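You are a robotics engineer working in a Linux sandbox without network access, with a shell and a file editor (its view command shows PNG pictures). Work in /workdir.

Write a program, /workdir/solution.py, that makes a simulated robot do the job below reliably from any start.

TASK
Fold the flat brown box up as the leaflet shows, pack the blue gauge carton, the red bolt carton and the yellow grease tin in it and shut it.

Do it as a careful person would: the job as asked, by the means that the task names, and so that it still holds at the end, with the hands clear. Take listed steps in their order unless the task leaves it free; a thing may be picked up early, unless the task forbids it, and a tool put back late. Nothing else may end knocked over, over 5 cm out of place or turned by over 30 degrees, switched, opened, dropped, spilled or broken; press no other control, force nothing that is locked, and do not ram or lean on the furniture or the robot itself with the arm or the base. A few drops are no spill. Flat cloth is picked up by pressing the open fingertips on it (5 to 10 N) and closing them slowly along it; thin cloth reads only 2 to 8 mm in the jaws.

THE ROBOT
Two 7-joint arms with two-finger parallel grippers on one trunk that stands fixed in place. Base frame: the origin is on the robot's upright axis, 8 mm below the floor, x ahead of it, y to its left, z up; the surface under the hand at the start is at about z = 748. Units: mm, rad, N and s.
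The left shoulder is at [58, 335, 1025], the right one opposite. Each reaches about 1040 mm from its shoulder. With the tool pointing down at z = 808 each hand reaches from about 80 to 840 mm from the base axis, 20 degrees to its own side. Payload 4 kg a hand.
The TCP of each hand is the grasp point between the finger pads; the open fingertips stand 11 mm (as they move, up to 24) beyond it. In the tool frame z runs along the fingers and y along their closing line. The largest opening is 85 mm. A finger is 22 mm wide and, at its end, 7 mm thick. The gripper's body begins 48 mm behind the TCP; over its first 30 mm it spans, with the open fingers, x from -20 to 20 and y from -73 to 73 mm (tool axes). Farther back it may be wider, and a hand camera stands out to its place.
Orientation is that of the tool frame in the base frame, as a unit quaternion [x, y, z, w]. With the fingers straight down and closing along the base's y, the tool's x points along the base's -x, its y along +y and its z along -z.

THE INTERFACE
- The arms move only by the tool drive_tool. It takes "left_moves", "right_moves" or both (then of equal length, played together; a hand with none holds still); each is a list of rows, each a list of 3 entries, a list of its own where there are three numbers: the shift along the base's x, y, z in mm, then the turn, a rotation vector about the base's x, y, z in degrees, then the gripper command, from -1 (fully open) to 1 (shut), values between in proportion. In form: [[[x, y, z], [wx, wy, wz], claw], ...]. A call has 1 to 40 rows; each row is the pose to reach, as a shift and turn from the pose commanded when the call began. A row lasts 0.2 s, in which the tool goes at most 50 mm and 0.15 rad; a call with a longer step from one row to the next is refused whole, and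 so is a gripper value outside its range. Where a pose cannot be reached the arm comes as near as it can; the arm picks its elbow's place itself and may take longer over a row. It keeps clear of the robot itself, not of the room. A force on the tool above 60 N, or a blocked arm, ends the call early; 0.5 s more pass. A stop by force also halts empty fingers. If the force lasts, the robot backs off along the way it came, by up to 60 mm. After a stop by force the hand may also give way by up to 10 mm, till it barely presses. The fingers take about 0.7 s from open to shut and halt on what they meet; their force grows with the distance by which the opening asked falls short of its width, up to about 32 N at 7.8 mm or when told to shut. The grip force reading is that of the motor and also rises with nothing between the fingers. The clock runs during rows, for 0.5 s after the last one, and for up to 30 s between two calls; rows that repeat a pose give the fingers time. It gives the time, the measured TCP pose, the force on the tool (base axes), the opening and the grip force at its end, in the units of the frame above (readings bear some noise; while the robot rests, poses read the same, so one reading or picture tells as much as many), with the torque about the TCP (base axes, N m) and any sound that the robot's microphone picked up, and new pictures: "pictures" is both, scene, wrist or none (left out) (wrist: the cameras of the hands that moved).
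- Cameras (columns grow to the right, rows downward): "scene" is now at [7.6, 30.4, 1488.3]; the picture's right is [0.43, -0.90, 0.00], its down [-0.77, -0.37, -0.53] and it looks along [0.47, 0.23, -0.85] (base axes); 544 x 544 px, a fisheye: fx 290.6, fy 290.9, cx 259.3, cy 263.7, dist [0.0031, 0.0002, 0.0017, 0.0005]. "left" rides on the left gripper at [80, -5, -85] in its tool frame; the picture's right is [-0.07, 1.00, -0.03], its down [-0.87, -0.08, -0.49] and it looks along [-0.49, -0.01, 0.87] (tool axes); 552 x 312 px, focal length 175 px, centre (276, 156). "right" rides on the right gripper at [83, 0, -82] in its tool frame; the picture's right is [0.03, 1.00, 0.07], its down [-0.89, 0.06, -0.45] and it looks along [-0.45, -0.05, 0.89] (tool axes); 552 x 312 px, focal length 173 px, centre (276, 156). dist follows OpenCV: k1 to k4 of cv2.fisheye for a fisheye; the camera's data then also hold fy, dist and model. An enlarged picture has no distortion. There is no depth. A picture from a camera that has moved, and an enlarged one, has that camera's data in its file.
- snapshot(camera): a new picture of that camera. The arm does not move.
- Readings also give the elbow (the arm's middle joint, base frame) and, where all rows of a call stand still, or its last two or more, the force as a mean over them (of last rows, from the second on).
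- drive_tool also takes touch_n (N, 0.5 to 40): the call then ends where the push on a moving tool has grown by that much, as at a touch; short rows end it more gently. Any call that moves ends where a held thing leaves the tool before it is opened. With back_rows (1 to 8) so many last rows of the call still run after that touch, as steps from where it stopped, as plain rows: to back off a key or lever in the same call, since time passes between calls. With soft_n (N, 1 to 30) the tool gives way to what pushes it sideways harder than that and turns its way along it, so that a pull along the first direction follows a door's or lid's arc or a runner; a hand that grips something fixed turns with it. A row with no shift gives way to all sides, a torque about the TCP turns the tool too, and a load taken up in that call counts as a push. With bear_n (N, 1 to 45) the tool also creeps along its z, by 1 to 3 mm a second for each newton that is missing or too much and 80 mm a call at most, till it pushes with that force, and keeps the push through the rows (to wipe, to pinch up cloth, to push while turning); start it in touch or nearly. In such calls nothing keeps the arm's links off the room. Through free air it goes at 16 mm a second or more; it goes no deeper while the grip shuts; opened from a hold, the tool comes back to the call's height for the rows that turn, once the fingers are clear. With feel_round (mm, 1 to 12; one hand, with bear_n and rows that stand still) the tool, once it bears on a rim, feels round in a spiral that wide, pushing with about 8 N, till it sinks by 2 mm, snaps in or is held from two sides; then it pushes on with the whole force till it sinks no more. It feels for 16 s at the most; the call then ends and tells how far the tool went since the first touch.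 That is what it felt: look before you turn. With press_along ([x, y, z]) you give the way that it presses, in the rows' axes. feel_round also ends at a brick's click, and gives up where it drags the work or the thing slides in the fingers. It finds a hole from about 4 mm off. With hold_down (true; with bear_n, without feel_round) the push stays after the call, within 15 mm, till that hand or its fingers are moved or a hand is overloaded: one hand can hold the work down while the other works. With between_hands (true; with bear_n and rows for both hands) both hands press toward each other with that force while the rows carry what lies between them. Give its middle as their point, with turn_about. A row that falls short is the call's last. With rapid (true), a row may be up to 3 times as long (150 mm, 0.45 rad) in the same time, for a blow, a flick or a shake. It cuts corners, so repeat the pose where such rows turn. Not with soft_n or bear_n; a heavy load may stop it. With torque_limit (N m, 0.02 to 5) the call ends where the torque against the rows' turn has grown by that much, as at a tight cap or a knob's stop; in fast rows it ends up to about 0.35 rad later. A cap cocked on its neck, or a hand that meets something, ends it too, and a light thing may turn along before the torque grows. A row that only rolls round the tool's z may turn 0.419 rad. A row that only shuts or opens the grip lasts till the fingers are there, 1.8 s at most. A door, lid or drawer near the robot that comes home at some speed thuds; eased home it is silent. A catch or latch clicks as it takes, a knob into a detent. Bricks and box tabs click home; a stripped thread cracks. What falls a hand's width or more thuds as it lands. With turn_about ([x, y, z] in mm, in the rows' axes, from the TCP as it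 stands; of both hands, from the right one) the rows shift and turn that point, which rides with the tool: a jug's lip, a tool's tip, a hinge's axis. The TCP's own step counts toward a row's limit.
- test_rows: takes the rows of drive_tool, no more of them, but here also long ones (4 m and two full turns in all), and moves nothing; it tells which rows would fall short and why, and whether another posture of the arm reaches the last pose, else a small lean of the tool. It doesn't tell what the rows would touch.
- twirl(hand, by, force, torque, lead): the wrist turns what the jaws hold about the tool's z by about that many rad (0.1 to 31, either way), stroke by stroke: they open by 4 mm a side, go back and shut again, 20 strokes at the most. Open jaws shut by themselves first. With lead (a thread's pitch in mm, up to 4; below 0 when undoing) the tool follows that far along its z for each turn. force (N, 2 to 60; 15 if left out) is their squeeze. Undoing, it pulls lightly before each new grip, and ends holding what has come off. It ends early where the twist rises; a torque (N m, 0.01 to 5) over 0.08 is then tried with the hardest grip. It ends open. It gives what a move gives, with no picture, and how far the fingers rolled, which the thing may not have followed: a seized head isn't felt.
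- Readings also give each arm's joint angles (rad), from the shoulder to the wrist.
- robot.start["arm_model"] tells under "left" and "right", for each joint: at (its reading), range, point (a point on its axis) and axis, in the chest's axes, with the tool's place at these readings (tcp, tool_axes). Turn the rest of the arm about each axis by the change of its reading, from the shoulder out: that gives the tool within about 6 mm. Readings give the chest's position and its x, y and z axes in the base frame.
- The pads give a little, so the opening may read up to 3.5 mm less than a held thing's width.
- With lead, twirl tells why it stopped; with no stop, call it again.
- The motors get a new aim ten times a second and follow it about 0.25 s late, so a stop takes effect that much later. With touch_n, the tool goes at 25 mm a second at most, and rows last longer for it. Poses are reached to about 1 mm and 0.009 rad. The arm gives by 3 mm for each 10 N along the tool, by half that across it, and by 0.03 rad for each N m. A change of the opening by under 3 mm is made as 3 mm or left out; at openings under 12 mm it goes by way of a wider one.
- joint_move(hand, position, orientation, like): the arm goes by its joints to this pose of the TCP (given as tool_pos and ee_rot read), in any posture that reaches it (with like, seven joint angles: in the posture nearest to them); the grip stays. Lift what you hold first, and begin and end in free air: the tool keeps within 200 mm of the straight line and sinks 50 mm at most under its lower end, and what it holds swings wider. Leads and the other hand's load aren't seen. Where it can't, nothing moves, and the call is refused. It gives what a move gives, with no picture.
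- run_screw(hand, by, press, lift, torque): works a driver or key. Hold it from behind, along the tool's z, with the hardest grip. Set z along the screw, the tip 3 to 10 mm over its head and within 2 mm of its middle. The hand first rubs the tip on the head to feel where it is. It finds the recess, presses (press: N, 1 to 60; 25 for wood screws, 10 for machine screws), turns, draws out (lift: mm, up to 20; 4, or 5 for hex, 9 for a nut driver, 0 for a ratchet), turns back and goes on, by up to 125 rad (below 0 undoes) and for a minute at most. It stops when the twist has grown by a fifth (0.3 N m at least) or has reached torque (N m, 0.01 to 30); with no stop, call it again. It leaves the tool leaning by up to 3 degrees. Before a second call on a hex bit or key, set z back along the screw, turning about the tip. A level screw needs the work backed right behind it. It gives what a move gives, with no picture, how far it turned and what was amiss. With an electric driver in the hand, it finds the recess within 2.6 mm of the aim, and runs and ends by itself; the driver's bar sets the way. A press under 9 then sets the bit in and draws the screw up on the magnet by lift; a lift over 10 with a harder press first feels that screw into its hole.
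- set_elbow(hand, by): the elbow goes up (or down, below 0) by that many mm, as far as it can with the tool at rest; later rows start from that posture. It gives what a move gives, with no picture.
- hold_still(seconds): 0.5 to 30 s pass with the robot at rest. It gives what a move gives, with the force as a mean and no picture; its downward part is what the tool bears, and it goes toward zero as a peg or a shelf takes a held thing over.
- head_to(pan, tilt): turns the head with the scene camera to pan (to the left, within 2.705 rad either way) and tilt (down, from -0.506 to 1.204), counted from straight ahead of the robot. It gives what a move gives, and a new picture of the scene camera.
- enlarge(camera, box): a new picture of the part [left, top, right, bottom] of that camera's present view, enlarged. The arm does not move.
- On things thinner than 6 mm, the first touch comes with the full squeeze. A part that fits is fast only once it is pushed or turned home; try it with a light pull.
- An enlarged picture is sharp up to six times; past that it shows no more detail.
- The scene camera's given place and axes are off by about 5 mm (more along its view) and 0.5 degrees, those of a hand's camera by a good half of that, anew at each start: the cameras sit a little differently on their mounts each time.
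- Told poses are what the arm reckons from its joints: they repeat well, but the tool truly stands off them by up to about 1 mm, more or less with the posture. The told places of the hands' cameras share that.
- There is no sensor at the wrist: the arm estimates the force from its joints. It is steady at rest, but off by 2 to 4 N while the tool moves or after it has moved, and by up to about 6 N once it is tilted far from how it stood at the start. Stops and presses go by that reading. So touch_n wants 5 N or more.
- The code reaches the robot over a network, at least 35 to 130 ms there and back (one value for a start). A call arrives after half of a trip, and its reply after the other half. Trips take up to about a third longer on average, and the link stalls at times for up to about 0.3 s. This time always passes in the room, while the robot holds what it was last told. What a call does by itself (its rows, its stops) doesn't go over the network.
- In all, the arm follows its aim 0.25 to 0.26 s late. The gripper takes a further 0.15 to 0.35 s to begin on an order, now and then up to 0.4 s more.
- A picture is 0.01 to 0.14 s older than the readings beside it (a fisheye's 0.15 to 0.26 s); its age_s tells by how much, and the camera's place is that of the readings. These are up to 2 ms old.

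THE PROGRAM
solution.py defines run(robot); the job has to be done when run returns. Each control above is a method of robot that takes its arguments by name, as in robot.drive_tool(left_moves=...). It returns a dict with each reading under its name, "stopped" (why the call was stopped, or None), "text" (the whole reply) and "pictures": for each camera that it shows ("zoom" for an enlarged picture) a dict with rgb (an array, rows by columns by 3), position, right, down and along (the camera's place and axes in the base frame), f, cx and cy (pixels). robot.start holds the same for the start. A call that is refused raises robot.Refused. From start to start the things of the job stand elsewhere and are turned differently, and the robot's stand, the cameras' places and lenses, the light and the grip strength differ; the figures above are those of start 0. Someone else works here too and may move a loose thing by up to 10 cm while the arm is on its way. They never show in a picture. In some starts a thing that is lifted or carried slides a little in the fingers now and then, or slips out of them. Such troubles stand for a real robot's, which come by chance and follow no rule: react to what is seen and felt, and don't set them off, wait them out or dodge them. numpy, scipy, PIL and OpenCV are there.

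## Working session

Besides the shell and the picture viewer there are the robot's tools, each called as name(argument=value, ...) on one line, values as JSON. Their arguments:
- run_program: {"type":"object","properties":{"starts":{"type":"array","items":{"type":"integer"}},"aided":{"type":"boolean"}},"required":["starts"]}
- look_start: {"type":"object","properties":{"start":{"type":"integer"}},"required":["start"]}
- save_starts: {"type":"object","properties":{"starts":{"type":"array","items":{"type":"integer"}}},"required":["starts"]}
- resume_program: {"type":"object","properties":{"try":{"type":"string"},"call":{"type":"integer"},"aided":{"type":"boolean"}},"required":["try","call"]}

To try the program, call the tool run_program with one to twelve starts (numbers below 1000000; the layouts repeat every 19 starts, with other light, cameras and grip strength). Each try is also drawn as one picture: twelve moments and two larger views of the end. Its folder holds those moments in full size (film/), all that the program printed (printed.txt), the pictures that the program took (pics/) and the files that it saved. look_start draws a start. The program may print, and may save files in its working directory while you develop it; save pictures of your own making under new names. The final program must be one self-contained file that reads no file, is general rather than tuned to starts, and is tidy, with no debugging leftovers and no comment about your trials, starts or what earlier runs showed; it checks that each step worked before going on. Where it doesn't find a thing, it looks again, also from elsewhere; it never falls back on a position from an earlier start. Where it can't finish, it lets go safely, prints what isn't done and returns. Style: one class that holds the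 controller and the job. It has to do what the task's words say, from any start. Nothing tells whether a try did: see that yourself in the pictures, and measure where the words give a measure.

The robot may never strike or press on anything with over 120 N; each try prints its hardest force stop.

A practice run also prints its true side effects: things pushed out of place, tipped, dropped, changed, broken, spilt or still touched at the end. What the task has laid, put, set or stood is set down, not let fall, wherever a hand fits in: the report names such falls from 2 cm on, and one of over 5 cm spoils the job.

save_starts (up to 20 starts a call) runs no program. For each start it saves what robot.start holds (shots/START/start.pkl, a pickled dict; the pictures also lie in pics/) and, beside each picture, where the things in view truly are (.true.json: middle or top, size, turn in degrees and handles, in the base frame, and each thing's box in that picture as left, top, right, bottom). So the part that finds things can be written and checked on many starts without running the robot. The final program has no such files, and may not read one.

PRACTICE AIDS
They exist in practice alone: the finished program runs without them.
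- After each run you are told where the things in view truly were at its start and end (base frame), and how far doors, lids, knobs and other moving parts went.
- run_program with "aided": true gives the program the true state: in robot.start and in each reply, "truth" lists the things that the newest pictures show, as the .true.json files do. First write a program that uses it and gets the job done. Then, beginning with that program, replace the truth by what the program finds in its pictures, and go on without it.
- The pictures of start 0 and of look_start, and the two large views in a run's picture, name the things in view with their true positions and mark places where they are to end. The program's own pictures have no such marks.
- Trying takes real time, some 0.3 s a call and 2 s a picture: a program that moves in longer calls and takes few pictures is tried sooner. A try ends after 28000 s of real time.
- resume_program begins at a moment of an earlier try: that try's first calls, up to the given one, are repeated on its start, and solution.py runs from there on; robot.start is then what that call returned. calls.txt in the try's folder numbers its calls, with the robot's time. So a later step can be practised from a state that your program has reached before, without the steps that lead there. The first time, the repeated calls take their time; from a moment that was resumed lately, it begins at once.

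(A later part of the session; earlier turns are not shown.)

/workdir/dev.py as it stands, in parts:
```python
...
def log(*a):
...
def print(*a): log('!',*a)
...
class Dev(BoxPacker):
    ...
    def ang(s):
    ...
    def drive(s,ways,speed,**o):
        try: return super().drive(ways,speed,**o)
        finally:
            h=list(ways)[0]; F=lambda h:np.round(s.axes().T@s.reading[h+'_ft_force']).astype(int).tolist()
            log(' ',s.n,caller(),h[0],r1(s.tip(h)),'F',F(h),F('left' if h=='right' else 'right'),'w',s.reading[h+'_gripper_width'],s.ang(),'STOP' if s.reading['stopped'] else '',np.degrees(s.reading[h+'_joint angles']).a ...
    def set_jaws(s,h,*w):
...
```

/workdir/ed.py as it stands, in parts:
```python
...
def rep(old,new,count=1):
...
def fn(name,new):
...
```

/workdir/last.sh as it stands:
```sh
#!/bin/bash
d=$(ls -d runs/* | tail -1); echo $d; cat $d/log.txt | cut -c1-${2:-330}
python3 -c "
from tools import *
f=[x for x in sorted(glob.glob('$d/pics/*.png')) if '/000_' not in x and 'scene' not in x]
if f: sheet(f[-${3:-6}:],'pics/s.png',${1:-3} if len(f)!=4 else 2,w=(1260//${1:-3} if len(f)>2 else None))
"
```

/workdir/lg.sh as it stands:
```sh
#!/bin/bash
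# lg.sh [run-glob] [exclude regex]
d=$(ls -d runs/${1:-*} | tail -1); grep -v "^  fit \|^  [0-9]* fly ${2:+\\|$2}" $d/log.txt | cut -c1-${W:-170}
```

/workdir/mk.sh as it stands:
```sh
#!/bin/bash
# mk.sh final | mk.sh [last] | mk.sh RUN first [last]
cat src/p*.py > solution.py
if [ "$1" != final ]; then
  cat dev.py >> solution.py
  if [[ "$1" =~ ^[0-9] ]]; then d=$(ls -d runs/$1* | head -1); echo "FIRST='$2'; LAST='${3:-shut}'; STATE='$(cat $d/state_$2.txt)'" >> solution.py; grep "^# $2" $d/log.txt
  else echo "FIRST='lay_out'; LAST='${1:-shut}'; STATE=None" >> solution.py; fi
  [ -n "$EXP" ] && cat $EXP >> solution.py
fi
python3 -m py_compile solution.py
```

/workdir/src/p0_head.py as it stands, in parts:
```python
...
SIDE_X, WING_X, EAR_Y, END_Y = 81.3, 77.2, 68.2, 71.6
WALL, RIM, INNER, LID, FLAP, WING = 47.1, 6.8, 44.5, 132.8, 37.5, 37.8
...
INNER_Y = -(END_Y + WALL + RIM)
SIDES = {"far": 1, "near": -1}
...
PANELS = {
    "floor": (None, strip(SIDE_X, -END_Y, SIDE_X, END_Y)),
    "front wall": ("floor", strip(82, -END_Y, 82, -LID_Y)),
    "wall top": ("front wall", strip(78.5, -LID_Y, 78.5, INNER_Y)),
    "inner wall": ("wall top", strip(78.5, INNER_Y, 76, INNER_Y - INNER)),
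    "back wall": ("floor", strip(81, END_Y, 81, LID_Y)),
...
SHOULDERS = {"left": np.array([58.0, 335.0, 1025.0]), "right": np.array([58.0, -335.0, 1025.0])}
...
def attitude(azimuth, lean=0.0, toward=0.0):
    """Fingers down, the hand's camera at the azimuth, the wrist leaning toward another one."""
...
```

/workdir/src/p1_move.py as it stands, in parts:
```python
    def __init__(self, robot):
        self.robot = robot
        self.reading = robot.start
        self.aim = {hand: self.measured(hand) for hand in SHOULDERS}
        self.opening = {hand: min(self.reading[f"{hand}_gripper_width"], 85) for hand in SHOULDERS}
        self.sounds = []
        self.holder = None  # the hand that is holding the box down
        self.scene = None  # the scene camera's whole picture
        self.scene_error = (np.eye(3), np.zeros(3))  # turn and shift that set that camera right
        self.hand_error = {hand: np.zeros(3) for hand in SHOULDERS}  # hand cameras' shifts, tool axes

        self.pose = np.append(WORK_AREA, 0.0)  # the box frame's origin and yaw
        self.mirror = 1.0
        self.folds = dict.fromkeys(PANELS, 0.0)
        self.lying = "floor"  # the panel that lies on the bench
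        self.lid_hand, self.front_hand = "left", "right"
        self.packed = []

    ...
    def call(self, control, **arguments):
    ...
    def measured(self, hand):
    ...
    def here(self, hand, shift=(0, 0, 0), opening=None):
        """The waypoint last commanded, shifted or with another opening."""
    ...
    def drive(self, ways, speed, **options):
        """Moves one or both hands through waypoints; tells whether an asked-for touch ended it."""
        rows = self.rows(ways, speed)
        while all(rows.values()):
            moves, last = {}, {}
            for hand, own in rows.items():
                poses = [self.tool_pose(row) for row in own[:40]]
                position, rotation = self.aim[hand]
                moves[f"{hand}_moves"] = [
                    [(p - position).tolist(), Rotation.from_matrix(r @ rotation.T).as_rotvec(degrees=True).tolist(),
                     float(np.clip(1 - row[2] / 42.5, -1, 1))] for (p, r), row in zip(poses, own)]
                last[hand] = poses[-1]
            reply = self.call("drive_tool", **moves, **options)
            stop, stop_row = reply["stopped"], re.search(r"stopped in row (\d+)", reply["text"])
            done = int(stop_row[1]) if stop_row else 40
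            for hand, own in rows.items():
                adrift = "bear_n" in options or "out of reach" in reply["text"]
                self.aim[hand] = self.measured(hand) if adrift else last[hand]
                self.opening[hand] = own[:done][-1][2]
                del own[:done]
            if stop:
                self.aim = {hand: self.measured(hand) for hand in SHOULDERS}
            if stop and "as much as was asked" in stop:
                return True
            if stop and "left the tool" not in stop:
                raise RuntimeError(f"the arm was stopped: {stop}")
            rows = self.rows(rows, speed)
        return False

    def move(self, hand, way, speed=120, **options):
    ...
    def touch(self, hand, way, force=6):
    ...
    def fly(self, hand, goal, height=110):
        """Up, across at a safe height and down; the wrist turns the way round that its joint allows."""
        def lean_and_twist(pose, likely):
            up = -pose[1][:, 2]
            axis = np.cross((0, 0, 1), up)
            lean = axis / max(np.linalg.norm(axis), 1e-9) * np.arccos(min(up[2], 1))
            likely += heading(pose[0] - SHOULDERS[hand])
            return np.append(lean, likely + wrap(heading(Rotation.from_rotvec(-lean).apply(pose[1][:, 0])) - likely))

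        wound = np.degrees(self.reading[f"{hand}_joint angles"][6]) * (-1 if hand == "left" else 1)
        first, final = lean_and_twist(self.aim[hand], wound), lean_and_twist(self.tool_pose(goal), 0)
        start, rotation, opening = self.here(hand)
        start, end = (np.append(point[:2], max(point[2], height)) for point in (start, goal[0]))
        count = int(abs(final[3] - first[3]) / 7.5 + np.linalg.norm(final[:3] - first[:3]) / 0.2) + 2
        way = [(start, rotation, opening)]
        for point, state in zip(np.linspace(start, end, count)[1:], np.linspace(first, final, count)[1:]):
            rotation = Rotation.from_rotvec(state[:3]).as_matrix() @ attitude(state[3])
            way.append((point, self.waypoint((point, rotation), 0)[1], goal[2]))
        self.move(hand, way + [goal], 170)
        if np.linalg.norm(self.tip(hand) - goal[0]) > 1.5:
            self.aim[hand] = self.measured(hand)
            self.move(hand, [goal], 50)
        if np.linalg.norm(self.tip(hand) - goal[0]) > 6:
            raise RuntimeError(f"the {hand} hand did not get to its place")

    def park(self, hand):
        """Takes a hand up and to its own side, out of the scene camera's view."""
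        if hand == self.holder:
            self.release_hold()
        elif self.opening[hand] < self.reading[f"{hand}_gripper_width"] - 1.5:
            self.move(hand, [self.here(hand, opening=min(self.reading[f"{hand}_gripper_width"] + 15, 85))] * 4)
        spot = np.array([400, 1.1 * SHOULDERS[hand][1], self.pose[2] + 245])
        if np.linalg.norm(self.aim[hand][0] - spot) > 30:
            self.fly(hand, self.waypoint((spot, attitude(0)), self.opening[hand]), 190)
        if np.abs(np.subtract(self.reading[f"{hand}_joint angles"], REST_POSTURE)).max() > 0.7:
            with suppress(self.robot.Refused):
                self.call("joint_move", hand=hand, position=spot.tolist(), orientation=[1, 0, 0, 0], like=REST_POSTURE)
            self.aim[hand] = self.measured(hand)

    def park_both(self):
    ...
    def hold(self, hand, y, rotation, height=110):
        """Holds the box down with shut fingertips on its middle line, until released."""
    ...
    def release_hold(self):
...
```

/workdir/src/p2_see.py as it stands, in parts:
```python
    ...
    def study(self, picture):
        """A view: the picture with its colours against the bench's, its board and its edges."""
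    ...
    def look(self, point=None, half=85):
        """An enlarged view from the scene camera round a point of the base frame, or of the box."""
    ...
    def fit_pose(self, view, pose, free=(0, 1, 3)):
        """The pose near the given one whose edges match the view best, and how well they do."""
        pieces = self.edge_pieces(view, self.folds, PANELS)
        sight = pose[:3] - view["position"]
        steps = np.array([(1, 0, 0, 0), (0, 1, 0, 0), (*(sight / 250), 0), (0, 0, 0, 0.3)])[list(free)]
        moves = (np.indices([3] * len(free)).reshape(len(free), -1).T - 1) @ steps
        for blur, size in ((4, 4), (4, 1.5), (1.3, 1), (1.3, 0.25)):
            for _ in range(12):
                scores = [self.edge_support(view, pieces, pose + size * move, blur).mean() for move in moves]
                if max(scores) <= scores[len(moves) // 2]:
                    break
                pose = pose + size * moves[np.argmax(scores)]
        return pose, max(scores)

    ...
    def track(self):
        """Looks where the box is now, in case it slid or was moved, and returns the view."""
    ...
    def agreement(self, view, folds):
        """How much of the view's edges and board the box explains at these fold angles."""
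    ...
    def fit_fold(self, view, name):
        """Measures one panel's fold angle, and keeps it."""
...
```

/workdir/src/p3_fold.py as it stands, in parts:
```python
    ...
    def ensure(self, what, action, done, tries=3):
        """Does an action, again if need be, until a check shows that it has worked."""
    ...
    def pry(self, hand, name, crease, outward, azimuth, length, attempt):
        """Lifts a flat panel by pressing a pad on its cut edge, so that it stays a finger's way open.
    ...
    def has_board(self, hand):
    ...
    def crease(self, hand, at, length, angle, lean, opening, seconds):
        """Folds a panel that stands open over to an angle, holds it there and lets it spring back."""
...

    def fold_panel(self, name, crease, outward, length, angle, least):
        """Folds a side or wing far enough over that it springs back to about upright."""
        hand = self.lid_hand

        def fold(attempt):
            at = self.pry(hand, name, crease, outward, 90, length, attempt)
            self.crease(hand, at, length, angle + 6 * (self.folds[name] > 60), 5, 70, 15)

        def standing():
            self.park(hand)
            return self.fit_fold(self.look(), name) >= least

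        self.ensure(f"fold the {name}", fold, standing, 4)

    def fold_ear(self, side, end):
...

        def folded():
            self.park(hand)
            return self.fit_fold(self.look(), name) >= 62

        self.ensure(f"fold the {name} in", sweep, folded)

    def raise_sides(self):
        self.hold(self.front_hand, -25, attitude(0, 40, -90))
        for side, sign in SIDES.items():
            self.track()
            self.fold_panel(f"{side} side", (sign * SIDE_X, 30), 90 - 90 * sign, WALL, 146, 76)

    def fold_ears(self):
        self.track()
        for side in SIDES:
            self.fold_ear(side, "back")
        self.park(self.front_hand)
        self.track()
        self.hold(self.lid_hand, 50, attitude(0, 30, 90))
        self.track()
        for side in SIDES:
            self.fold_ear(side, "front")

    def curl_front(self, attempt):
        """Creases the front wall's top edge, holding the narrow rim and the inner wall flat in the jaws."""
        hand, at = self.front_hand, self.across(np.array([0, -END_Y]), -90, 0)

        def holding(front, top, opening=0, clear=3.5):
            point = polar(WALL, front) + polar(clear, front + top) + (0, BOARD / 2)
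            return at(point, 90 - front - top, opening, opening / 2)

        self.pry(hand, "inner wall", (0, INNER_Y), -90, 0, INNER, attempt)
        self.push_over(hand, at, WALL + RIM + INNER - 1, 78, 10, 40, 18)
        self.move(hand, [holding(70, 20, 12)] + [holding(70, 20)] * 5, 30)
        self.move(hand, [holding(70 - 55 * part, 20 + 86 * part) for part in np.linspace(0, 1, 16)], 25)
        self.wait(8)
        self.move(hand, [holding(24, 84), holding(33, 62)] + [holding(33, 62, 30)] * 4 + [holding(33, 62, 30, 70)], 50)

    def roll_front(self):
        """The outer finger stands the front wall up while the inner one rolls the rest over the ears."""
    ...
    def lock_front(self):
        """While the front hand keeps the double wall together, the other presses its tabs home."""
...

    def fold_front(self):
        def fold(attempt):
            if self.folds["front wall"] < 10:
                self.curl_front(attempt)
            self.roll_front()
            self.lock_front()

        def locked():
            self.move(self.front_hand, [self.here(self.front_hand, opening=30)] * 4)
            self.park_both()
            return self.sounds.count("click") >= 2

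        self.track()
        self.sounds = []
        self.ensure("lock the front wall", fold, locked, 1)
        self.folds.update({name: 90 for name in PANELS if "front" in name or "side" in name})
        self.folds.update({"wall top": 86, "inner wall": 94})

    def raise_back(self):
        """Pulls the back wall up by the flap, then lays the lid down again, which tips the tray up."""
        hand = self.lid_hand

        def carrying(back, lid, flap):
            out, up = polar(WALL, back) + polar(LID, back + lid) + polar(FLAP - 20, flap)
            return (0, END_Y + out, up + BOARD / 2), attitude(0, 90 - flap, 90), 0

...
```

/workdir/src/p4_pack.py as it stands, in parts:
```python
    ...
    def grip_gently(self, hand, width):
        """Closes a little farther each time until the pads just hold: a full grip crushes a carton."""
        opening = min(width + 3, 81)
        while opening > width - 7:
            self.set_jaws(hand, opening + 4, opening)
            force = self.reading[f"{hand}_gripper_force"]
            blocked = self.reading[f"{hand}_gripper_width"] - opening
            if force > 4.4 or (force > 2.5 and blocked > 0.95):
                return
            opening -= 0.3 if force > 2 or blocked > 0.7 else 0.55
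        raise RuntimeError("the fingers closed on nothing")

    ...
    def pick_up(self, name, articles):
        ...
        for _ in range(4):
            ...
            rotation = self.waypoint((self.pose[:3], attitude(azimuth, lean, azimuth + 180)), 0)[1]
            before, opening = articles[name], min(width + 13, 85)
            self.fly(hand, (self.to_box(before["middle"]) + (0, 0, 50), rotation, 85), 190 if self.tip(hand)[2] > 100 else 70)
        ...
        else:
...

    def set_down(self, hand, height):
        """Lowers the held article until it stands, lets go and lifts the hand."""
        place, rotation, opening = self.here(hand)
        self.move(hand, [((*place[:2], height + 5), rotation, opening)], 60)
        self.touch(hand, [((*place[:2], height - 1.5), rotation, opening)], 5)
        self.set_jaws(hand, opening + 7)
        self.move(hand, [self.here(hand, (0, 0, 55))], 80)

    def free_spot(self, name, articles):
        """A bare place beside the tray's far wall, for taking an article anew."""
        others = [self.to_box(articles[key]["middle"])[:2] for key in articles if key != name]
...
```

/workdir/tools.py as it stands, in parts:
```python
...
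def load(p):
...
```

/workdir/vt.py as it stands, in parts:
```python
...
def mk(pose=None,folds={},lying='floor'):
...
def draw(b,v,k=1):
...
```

```bash
cd /workdir && ./lg.sh "" " pry "
```

```text
# fold_front call 109 t 307.9
* 110 track [-0.8,-0.3,-0.4] 0.3
  123 push_over l [0.2,-145.9,7.2] F [1,-2,-1] [-1,6,34] w 40.3 box=[477,11,750],179,0  
  124 push_over l [0.4,-70.7,81.8] F [0,-3,1] [-1,6,34] w 40.9 Ls=78 F=57 T=19 I=26  
  125 curl_front l [0.3,-88.1,49.1] F [2,-3,1] [-1,6,35] w 3.1 LFe=83 F=68 T=9 I=13  
  126 curl_front l [0.5,-115.2,17.3] F [2,-2,3] [-1,6,35] w 3.1 LFe=80 F=14 T=85 I=22  
  128 curl_front l [-0.0,-104.2,96.2] F [1,-1,0] [0,5,34] w 30.0 F=31 T=50 I=11  
  130 roll_front l [50.8,-77.4,48.6] F [3,0,5] [0,5,34] w 50.1 LFe=82 F=61 T=72 I=19 box=[477,12,750],179,0  
  131 roll_front l [50.3,-65.6,50.7] F [3,-4,1] [0,5,34] w 50.4 LFe=88 RFe=88 F=66 T=71  
  132 roll_front l [50.2,-57.1,52.6] F [3,-5,1] [0,5,34] w 50.4 LFe=94 RFe=94 F=80 T=60 I=17  
  133 roll_front l [50.3,-54.3,43.6] F [2,-3,4] [0,5,34] w 50.4 Ls=81 Rs=81 LFe=99 RFe=100 F=83 T=64 I=21  
  134 roll_front l [50.1,-54.5,36.7] F [2,-1,3] [0,4,34] w 45.1 Ls=87 Rs=88 LFe=97 RFe=99 T=78 I=24  
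  135 roll_front l [50.5,-54.3,32.5] F [1,-2,1] [0,4,34] w 41.2 Ls=90 Rs=90 LFe=90 RFe=93 F=84 T=88 I=25  
  136 roll_front l [50.3,-55.0,29.7] F [0,1,6] [0,4,33] w 37.2 LFe=89 RFe=90 F=85 T=87 I=36  
  137 roll_front l [50.1,-56.4,24.6] F [1,0,3] [0,4,34] w 32.5 LFe=90 F=88 T=97 I=39  
  138 roll_front l [50.9,-61.7,18.3] F [0,-3,7] [0,4,34] w 20.7 F=89 I=62  
  139 roll_front l [51.2,-65.2,16.4] F [2,-2,8] [0,4,34] w 12.9 Ls=88 Rs=88 T=71 I=104  
  140 roll_front l [49.9,-67.4,14.5] F [-1,-2,2] [1,3,33] w 9.5 F=90 T=74 I=106  
  141 release_hold r [-2.5,52.2,16.4] F [0,0,1] [1,-1,3] w 0.0 T=75 box=[478,12,750],179,0  
  143 lock_front r [-60.3,-67.8,62.0] F [1,-1,1] [1,-2,2] w 0.0   
  144 lock_front r [-60.3,-67.0,51.7] F [1,-1,2] [1,-2,0] w 0.0 T=79 I=101 STOP 
! TXT 145 lock_front heard: click,click
  145 lock_front r [-60.0,-68.0,50.8] F [-1,2,12] [2,-2,0] w 0.0 T=80 I=100 box=[478,13,750],179,0  
  146 lock_front r [-60.0,30.2,89.6] F [0,-1,0] [1,-1,0] w 0.0 box=[478,12,750],179,0  
  147 locked l [50.6,-67.6,15.2] F [1,-1,0] [1,-1,0] w 30.0 I=99 box=[478,13,750],179,0  
! The box is folded,packed and shut.
# end 150 410.2 Ls=89 Rs=89 LFe=90 RFe=90 LBe=81 RBe=81 F=90 T=80 I=99 B=0 Lid=0 box=[478,13,750],179,0 Rw=0 Lw=0 Fl=0
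```

```bash
cd /workdir && python3 - <<'E'
from ed import *
rep('''        self.pry(hand, "inner wall", (0, INNER_Y), -90, 0, INNER, attempt)
''','''        self.pry(hand, "front wall", (0, INNER_Y), -90, 0, INNER, attempt)
''')
rep('''[holding(70, 20)] * 5, 30)
''','''[holding(70, 20)] * 5, 30)
        if not self.has_board(hand):
            raise RuntimeError("the inner wall is not between the fingers")
''')
rep('''[holding(33, 62, 30, 70)], 50)
''','''[holding(33, 62, 30, 70)], 50)
        self.folds.update({"front wall": 31, "wall top": 51, "inner wall": 11})
''')
fn('fold_front','''
    def fold_front(self):
        def fold(attempt):
            if not self.holder:
                self.hold(self.lid_hand, 50, attitude(0, 30, 90))
            self.track()
            if not self.folds["wall top"]:
                self.curl_front(attempt)
            self.sounds = []
            self.folds["inner wall"] = 55
            self.roll_front()
            self.lock_front()

        def locked():
            self.set_jaws(self.front_hand, 30, 30)
            self.park_both()
            clicked = self.sounds.count("click") >= 2
            if clicked:
                self.folds.update({name: 90 for name in PANELS if "front" in name or "side" in name})
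                self.folds.update({"wall top": 82, "inner wall": 98})
            return self.fit_fold(self.track(), "front wall") > 78 and clicked

        self.ensure("lock the front wall", fold, locked, 4)
        self.folds["front wall"] = 90
''')
E
cat vt.py; cat tools.py; grep -h "^\* [0-9]* fold" runs/04[3-6]*/log.txt | awk '{$1="";$2="";$3=""; print}' | sort | tr '\n' ';'; ./lg.sh 046_start13 | sed -n '/^# fold_lid/,$p' | grep -v " pry " | head -40; ls runs/046_start13/pics | tr '\n' ' '
```

```text
import time
from lay import *
src=''.join(open(f).read() for f in sorted(glob.glob('src/p*.py')))
exec(src)
def mk(pose=None,folds={},lying='floor'):
    b=BoxPacker.__new__(BoxPacker); b.pose=np.append(WORK_AREA,0.) if pose is None else np.array(pose,float); b.mirror=1; b.lying=lying
    b.folds={**dict.fromkeys(PANELS,0.),**folds}; return b
def draw(b,v,k=1):
    im=cv2.resize(v['rgb'],None,fx=k,fy=k)
    for p in b.project(v,b.to_base(b.edge_pieces(v,b.folds,PANELS).mean(1))): im[np.clip(int((p[1]+.5)*k),0,im.shape[0]-1),np.clip(int((p[0]+.5)*k),0,im.shape[1]-1)]=(0,255,255)
    return im
import json,numpy as np,cv2,glob,sys
from PIL import Image, ImageDraw
def load(p):
    c=json.load(open(p[:-4]+'.json')); c['rgb']=np.array(Image.open(p).convert('RGB'))
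    for k in('position','right','down','along'): c[k]=np.array(c[k])
    return c
def proj(c,P):
    d=P-c['position']; x=d@c['right'];y=d@c['down'];z=d@c['along']
    if c.get('model')=='fisheye':
        r=np.hypot(x,y); th=np.arctan2(r,z); k=c['dist']
        t=th*(1+k[0]*th**2+k[1]*th**4+k[2]*th**6+k[3]*th**8)/np.maximum(r,1e-9)
        return np.stack([c['cx']+c['f']*x*t,c['cy']+c['fy']*y*t],-1)
    return np.stack([c['cx']+c['f']*x/z,c['cy']+c['f']*y/z],-1)
def sheet(files,out,cols=3,w=None,label=True):
    ims=[Image.open(f).convert('RGB') for f in files]
    if w: ims=[m.resize((w,int(m.height*w/m.width)),Image.LANCZOS) for m in ims]
    cw=max(m.width for m in ims)
    rows=[ims[i:i+cols] for i in range(0,len(ims),cols)]
    hs=[max(m.height for m in r) for r in rows]
    W=Image.new('RGB',(cw*min(cols,len(ims)),sum(hs))); d=ImageDraw.Draw(W)
    for i,m in enumerate(ims):
        p=(i%cols*cw,sum(hs[:i//cols])); W.paste(m,p)
        if label: d.text((p[0]+3,p[1]+3),files[i].split('/')[-1][:-4],fill=(255,255,0))
    W.save(out)
   far back ear 78 80.7;   far back ear 79 80.7;   far back ear 79 81.0;   far back ear 79 81.1;   far back ear 81 82.5;   far front ear 77 79.6;   far front ear 78 80.0;   far front ear 78 80.3;   far front ear 79 80.5;   far front ear 80 81.1;   far side 84 81.8;   far side 85 81.4;   far side 85 82.0;   far side 85 82.3;   far side 88 81.8;   far wing 92 None;   far wing 93 None;   far wing 96 None;   near back ear 78 81.3;   near back ear 80 81.7;   near back ear 81 82.7;   near back ear 83 83.5;   near back ear 87 83.2;   near front ear 82 82.0;   near front ear 83 83.8;   near front ear 85 83.6;   near front ear 86 83.6;   near front ear 92 83.7;   near side 27 26.7;   near side 28 26.7;   near side 28 26.7;   near side 28 26.7;   near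 side 30 None;   near side 31 None;   near side 31 None;   near side 31 None;   near side 31 None;   near side 31 None;   near side 41 None;   near side 42 None;   near side 43 None;   near side 44 None;   near side 82 82.9;   near side 83 82.5;   near side 83 83.0;   near side 84 83.0;   near side 84 83.3;   near wing 101 None;   near wing 103 None;   near wing 69 None;   near wing 69 None;   near wing 69 None;   near wing 69 None;# fold_lid_parts call 169 t 479.0
  171 hold r [0.4,150.5,2.9] F [-11,-16,33] [2,1,1] w 0.0 box=[544,29,789],-12,38  
  172 fold_lid_parts l [-1.5,258.7,15.4] F [0,0,-1] [-12,-17,35] w 19.9 Fl=47 box=[544,30,789],-12,38  
  173 push_over l [-0.1,265.6,9.7] F [0,0,0] [-12,-17,35] w 40.2 Fl=32  
  174 push_over l [-0.3,230.3,32.9] F [0,5,-2] [-12,-17,35] w 40.6 Fl=99 box=[545,30,789],-12,38  
  175 crease l [-0.7,275.4,81.5] F [0,0,-1] [-12,-17,35] w 40.2 Fl=48  
* 177 track at [532.5,13.3,741.9,-13.6]
  190 push_over l [79.5,205.3,5.6] F [0,0,0] [-10,-16,34] w 69.8   
  191 push_over l [21.0,203.6,17.1] F [3,-3,4] [-10,-16,34] w 70.6 Rw=155  
  193 crease l [64.1,206.2,81.9] F [-1,-1,0] [-10,-15,34] w 69.8 Rw=94 box=[546,31,789],-12,38  
* 195 fold far wing 93 None
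* 196 track at [534.2,14.0,741.9,-13.0]
  210 push_over l [-70.9,204.4,6.6] F [-1,0,0] [-7,-12,33] w 69.8 box=[549,32,789],-12,38  
  211 push_over l [-9.1,205.9,18.1] F [-1,1,4] [-7,-12,33] w 70.6 Lw=156  
  213 crease l [-56.6,204.9,82.8] F [1,0,0] [-7,-11,34] w 69.8 Lw=94  
* 215 fold near wing 69 None
! fold the near wing: not yet done
  217 push_over l [-76.7,205.3,6.3] F [-1,0,0] [-7,-11,34] w 69.8   
  218 push_over l [-14.4,205.4,14.0] F [0,0,4] [-7,-11,34] w 70.6 Lw=160  
  220 crease l [-59.4,205.0,83.8] F [0,0,-2] [-6,-10,34] w 69.8 Lw=96  
* 222 fold near wing 69 None
! fold the near wing: not yet done
  224 push_over l [-76.7,205.4,6.8] F [-1,0,0] [-6,-10,33] w 69.8   
  225 push_over l [-14.4,205.3,13.8] F [-1,0,5] [-6,-10,34] w 70.6 Lw=160  
  227 crease l [-59.2,205.1,83.4] F [0,0,0] [-6,-10,34] w 69.8 Lw=97  
* 229 fold near wing 69 None
! fold the near wing: not yet done
  231 push_over l [-76.6,205.4,6.8] F [-1,0,0] [-6,-10,34] w 71.0   
  232 push_over l [-14.0,205.3,13.8] F [-2,-2,5] [-6,-9,33] w 71.0 Lw=160  
  234 crease l [-59.4,205.6,83.5] F [-1,0,0] [-6,-9,33] w 71.0 Lw=97 box=[549,33,789],-12,38  
* 236 fold near wing 69 None
! fold the near wing: not yet done
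! Gave up: could not fold the near wing. Not done: fold the lid's flap and wings,pack the articles,shut the lid.
# end 236 705.3 Ls=89 LFe=90 LBe=84 F=90 T=81 I=98 Lid=0 Lw=97 Fl=48 box=[549,33,789],-12,38 Rs=89 RFe=90 RBe=84 B=38 Rw=94
000_left.json 000_left.png 000_right.json 000_right.png 000_scene.json 000_scene.png 005_scene.json 005_scene.png 006_zoom.json 006_zoom.png 007_zoom.json 007_zoom.png 014_right.json 014_right.png 017_right.json 017_right.png 020_zoom.json 020_zoom.png 024_zoom.json 024_zoom.png 059_zoom.json 059_zoom.png 062_left.json 062_left.png 065_left.json 065_left.png 067_zoom.json 067_zoom.png 071_zoom.json 071_zoom.png 093_zoom.json 093_zoom.png 094_zoom.json 094_zoom.png 103_zoom.json 103_zoom.png 104_zoom.json 104_zoom.png 111_zoom.json 111_zoom.png 119_zoom.json 119_zoom.png 122_zoom.json 122_zoom.png 125_zoom.json 125_zoom.png 132_zoom.json 132_zoom.png 139_zoom.json 139_zoom.png 140_zoom.json 140_zoom.png 180_zoom.json 180_zoom.png 184_zoom.json 184_zoom.png 216_zoom.json 216_zoom.png 236_zoom.json 236_zoom.png 237_zoom.json 237_zoom.png 257_zoom.json 257_zoom.png 265_zoom.json 265_zoom.png 273_zoom.json 273_zoom.png 281_zoom.json 281_zoom.png 
```

```bash
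cd /workdir && cat > t4.py <<'E'
from vt import *
import pickle
def st(run,step):
    b=mk(); b.__dict__.update(pickle.loads(bytes.fromhex(open(f'runs/{run}/state_{step}.txt').read()))); return b
def vw(b,p):
    c=load(p); R,s=b.scene_error; d={k:R@c[k] for k in('position','right','down','along')}
    return b.study({**c,**d,'position':d['position']+s})
if __name__=='__main__':
    b=st('046_start13','fold_lid_parts'); b.pose=np.array([534.2,14.0,741.9,-13.0]); b.folds['far wing']=93
    v=vw(b,'runs/046_start13/pics/257_zoom.png')
    print([int(b.agreement(v,{**b.folds,'near wing':a})) for a in range(0,113,8)])
    b.folds['near wing']=94; im=[draw(b,v)]
    b.pose=b.fit_pose(v,b.pose)[0]; print(b.pose); im.append(draw(b,v))
    print([int(b.agreement(v,{**b.folds,'near wing':a})) for a in range(0,113,8)], b.fit_fold(v,'near wing'))
    Image.fromarray(np.hstack(im)).save('pics/s.png')
E
python3 t4.py
```

```text
[1535, 1547, 1563, 1578, 1597, 1615, 1638, 1659, 1703, 1720, 1693, 1686, 1686, 1706, 1706]
[538.45  14.25 741.9  -12.85]
[1661, 1671, 1688, 1700, 1721, 1739, 1762, 1795, 1816, 1815, 1807, 1809, 1827, 1835, 1813] 101
```

View /workdir/pics/s.png

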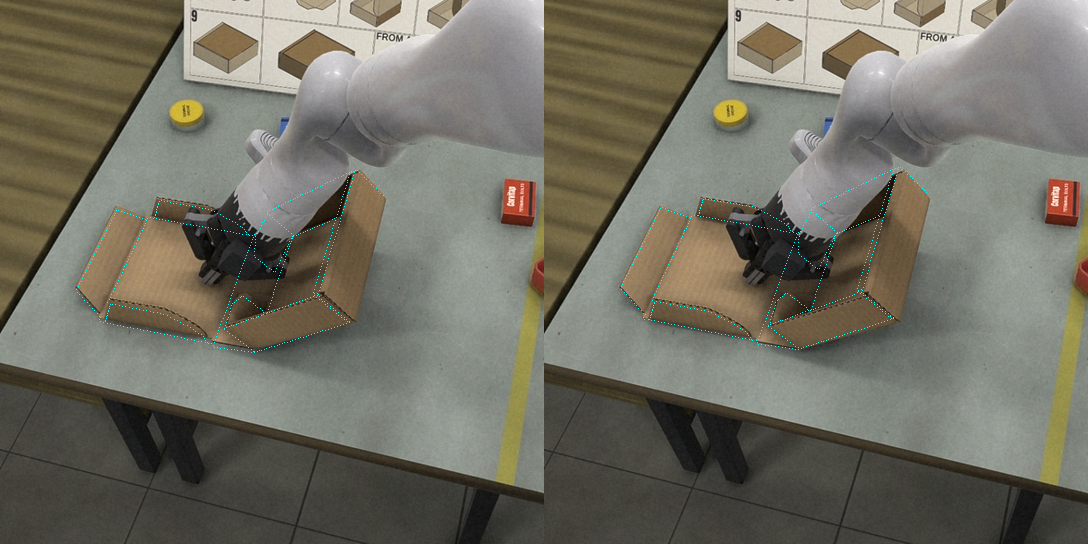

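```bash
cd /workdir && python3 - <<'E'
from ed import *
fn('fold_panel','''
    def fold_panel(self, name, crease, outward, length, angle):
        """Folds a side or wing far enough over that it springs back to about upright."""
        hand = self.lid_hand

        def fold(attempt):
            self.crease(hand, self.pry(hand, name, crease, outward, 90, length, attempt), length, angle, 5, 70, 15)

        self.ensure(f"fold the {name}", fold, lambda: self.is_folded(name, hand), 4)

    def is_folded(self, name, hand):
        self.park(hand)
        return self.fit_fold(self.track(), name) >= 62
''')
rep('''        def folded():
            self.park(hand)
            return self.fit_fold(self.look(), name) >= 62

        self.ensure(f"fold the {name} in", sweep, folded)''','''        self.ensure(f"fold the {name} in", sweep, lambda: self.is_folded(name, hand))''')
rep('''        for side, sign in SIDES.items():
            self.track()
            self.fold_panel(f"{side} side", (sign * SIDE_X, 30), 90 - 90 * sign, WALL, 146, 76)''','''        self.track()
        for side, sign in SIDES.items():
            self.fold_panel(f"{side} side", (sign * SIDE_X, 30), 90 - 90 * sign, WALL, 146)''')
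rep('''        for side, sign in SIDES.items():
            self.track()
            self.fold_panel(f"{side} wing", (sign * WING_X, 205), 90 - 90 * sign, WING, 162, 87)''','''        self.track()
        for side, sign in SIDES.items():
            self.fold_panel(f"{side} wing", (sign * WING_X, 205), 90 - 90 * sign, WING, 162)''')
rep('''    def fold_ears(self):
        self.track()
''','''    def fold_ears(self):
''')
E
cat > x.py <<'E'
def exp(s):
    s.opening['right']=48.2; s.aim={h:s.measured(h) for h in SHOULDERS}
    log(s.reading['text'][:900])
    r=s.call('snapshot',camera='right'); log(s.now.get('yellow grease tin'))
    s.call('enlarge',camera='scene',box=[250,100,370,220])
E
EXP=x.py ./mk.sh 046_start0 pack
```

```text
# pack call 222 t 615.9
```

resume_program(try="046_start0", call=276, aided=true)

```text
start 0: the program ran to its end; ended at 729 s after 2 calls; force stops 0; side effects: none; picture: runs/053_start0/film.png
truly, at the start (base frame, mm): flat brown box middle [502.0, -74.0, 750.0], turned 54.0 degrees; blue gauge carton middle [757.0, -11.0, 759.0], turned 79.0 degrees; flat brown box inside top [501.0, -73.0, 751.0], turned 54.0 degrees; red bolt carton middle [714.0, 164.0, 757.0], turned -166.0 degrees; yellow grease tin middle [756.0, -99.0, 759.0], turned -109.0 degrees; flat brown box right lid wing middle [407.0, 114.0, 750.0], turned to 0.0 degrees (shut 90.0, open 0.0); flat brown box right back ear middle [488.0, 67.0, 750.0], turned to 0.0 degrees (shut 90.0, open 0.0); flat brown box left side middle [439.0, -159.0, 750.0], turned to 0.0 degrees (shut 90.0, open 0.0); flat brown box right side middle [564.0, 10.0, 750.0], turned to -0.0 degrees (shut 90.0, open 0.0); flat brown box lid middle [353.0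, 36.0, 750.0], turned to -0.0 degrees (shut 90.0, open 0.0); flat brown box left back ear middle [363.0, -102.0, 750.0], turned to 0.0 degrees (shut 90.0, open 0.0); flat brown box left front ear middle [518.0, -216.0, 750.0], turned to -0.0 degrees (shut 90.0, open 0.0); flat brown box back wall middle [425.0, -18.0, 750.0], turned to -0.0 degrees (shut 90.0, open 0.0); flat brown box lid flap middle [284.0, 87.0, 750.0], turned to -0.0 degrees (shut 90.0, open 0.0); yellow towel middle [435.0, 496.0, 773.0], its own corners [[457.0, 509.0, 751.0], [495.0, 569.0, 765.0], [479.0, 565.0, 807.0], [421.0, 341.0, 757.0]], 23% lying open; flat brown box front wall middle [579.0, -131.0, 750.0], turned to -0.0 degrees (shut 90.0, open 0.0)
truly, at the end (base frame, mm): flat brown box middle [495.0, -55.0, 750.0], turned -2.0 degrees; blue gauge carton middle [461.0, -39.0, 762.0], turned -90.0 degrees; flat brown box inside top [495.0, -53.0, 751.0], turned -2.0 degrees; red bolt carton middle [528.0, -28.0, 760.0], turned 179.0 degrees; yellow grease tin middle [755.0, -98.0, 759.0], turned -109.0 degrees; flat brown box right side middle [577.0, -57.0, 774.0], turned to 88.9 degrees (shut 90.0, open 0.0); leaflet middle [931.0, -19.0, 881.0], turned -77.0 degrees; flat brown box right front ear middle [546.0, -125.0, 774.0], turned to 89.6 degrees (shut 90.0, open 0.0); flat brown box right back ear middle [553.0, 15.0, 774.0], turned to 83.3 degrees (shut 90.0, open 0.0); yellow towel middle [435.0, 496.0, 773.0], its own corners [[457.0, 509.0, 751.0], [495.0, 569.0, 765.0], [479.0, 565.0, 807.0], [421.0, 341.0, 757.0]], 23% lying open; flat brown box wall top middle [493.0, -123.0, 797.0], turned to 83.8 degrees (shut 90.0, open 0.0); red tray middle [701.0, -340.0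, 763.0], turned -72.0 degrees; flat brown box lid flap middle [501.0, 160.0, 879.0], turned to 44.7 degrees (shut 90.0, open 0.0); flat brown box inner wall middle [493.0, -120.0, 774.0], turned to 95.3 degrees (shut 90.0, open 0.0); flat brown box right lid wing middle [575.0, 96.0, 833.0], turned to 94.3 degrees (shut 90.0, open 0.0); flat brown box front wall middle [493.0, -127.0, 774.0], turned to 89.4 degrees (shut 90.0, open 0.0)
truly, parts that move: flat brown box right lid wing turns from 90 (shut) to 0 (open) degrees: 0 at the start, 0 to 157.4 on the way, 94.3 at the end; flat brown box right back ear turns from 90 (shut) to 0 (open) degrees: 0 at the start, -6.3 to 139.3 on the way, 83.3 at the end; flat brown box left side turns from 90 (shut) to 0 (open) degrees: 0 at the start, 0 to 138.6 on the way, 88.9 at the end; flat brown box right side turns from 90 (shut) to 0 (open) degrees: -0 at the start, -0 to 137.5 on the way, 88.9 at the end; flat brown box lid turns from 90 (shut) to 0 (open) degrees: -0 at the start, -0.3 to 12.9 on the way, 7.2 at the end; flat brown box left back ear turns from 90 (shut) to 0 (open) degrees: 0 at the start, -8.6 to 141.8 on the way, 83.3 at the end; flat brown box left front ear turns from 90 (shut) to 0 (open) degrees: -0 at the start, -8.6 to 143.8 on the way, 89.6 at the end; flat brown box back wall turns from 90 (shut) to 0 (open) degrees: -0 at the start, -0.1 to 82 on the way, 32.4 at the end
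```

```bash
cd /workdir && ./last.sh 2 400 2
```

```text
runs/053_start0
clock: 728.8
left_tool_pos: [399.9,368.6,991.2]
left_ee_rot: [1.0,0.001,0.0,-0.002]
left_ft_force: [-0.6,-0.9,0.2]
left_moment: [0.04,-0.3,0.02]
left_gripper_width: 43.2
left_gripper_force: 0.1
left_joint angles: [0.223,0.143,0.386,1.901,-0.056,1.108,0.183]
left_elbow: [122.0,321.9,1440.9]
right_tool_pos: [745.6,-99.1,831.2]
right_ee_rot: [0.992,0.099,0.082,-0.01]
right_ft_force: [0.2,0.6,-0.6]
right_moment: [-0.03,-0.14,0.23]
right_gripper_width: 48.8
right_gripper_force: 0.1
right_joint angles: [0.33,1.079,-0.002,0.771,0.021,1.126,-0.138]
right_elbow: [413.0,-215.1,1222.9]
right joints allow a turn about the tool's z of: [3.142,-3.491]
chest position: [0.2,0.1,1024.8]
chest axes: [[1.0,0.0,0.0],[0.0,1.0,0.0],[0.0,0.0,1.0]]
head pan,tilt: [0.002,0.979]
stopped in row 3 (right hand): the held thing left the tool; the commanded pose is now th
{'name': 'yellow grease tin','centre': [755.0,-98.0,759.0],'size': [50.0,50.0,21.0],'yaw': -109.0,'tilt': 0,'foot_top_z': [748.0,769.0]}
# end 224 728.8 
```

View /workdir/pics/s.png

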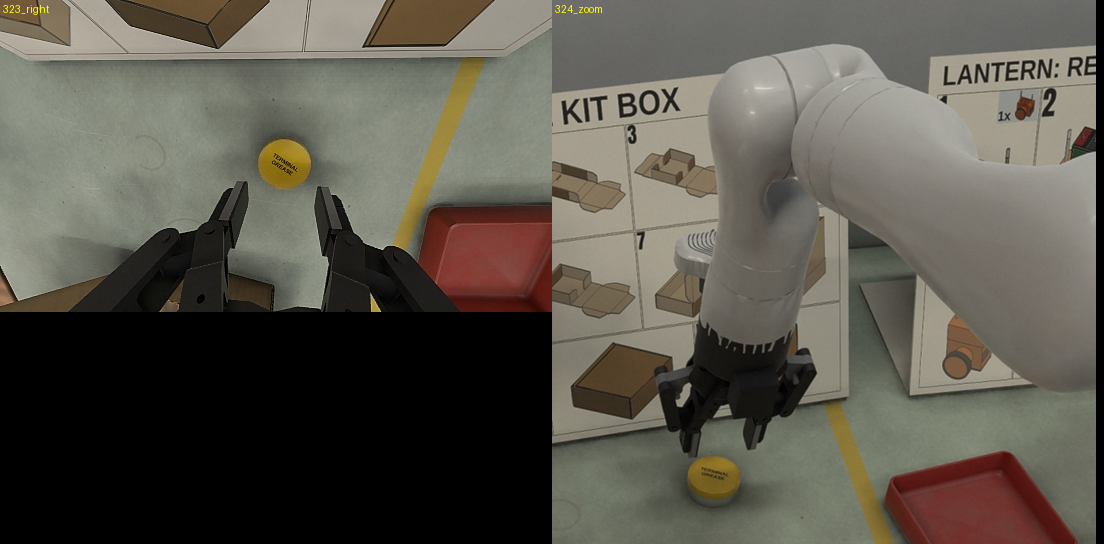

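```bash
cd /workdir && python3 - <<'E'
from ed import *
rep('''            if stop and "left the tool" not in stop:''','''            if stop and (self.load or "left the tool" not in stop):''')
rep('''        self.holder = None  # the hand that is holding the box down
''','''        self.holder = None  # the hand that is holding the box down
        self.load = None  # what must not leave the fingers just now
''')
rep('''opening = min(width + 3, 81)
        while opening > width - 7:''','''opening = min(width + 5, 81)
        while opening > width - 6:''')
rep('''min(width + 13, 85)''','''min(width + 15, 85)''')
fn('set_down','''
    def set_down(self, hand, height):
        """Lowers the held article until it stands, lets go and lifts the hand."""
        place, rotation, opening = self.here(hand)
        if not self.move(hand, [((*place[:2], height + 8), rotation, opening)], 25, touch_n=6):
            self.touch(hand, [((*place[:2], height - 1.5), rotation, opening)], 5)
        self.load = None
        self.set_jaws(hand, opening + 7)
        self.move(hand, [self.here(hand, (0, 0, 55))], 80)
''')
rep('''        start, rotation, opening = self.here(hand)
        if awkward:''','''        start, rotation, opening = self.here(hand)
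        self.load = name
        self.move(hand, [self.here(hand, (0, 0, 25))], 40)
        if awkward:''')
rep('''        if hand == self.holder:
            self.release_hold()
        elif''','''        if hand == self.holder:
            self.release_hold()
        elif''')
rep('''        for _ in range(12):
            self.park_both()
''','''        for _ in range(12):
            self.load = None
            self.park_both()
''')
rep("""'w',s.reading[h+'_gripper_width'],s.ang()""","""'w',s.reading[h+'_gripper_width'],s.reading[h+'_gripper_force'] if s.load else '',s.ang()""")
E
./mk.sh
```

```text
(no output)
```

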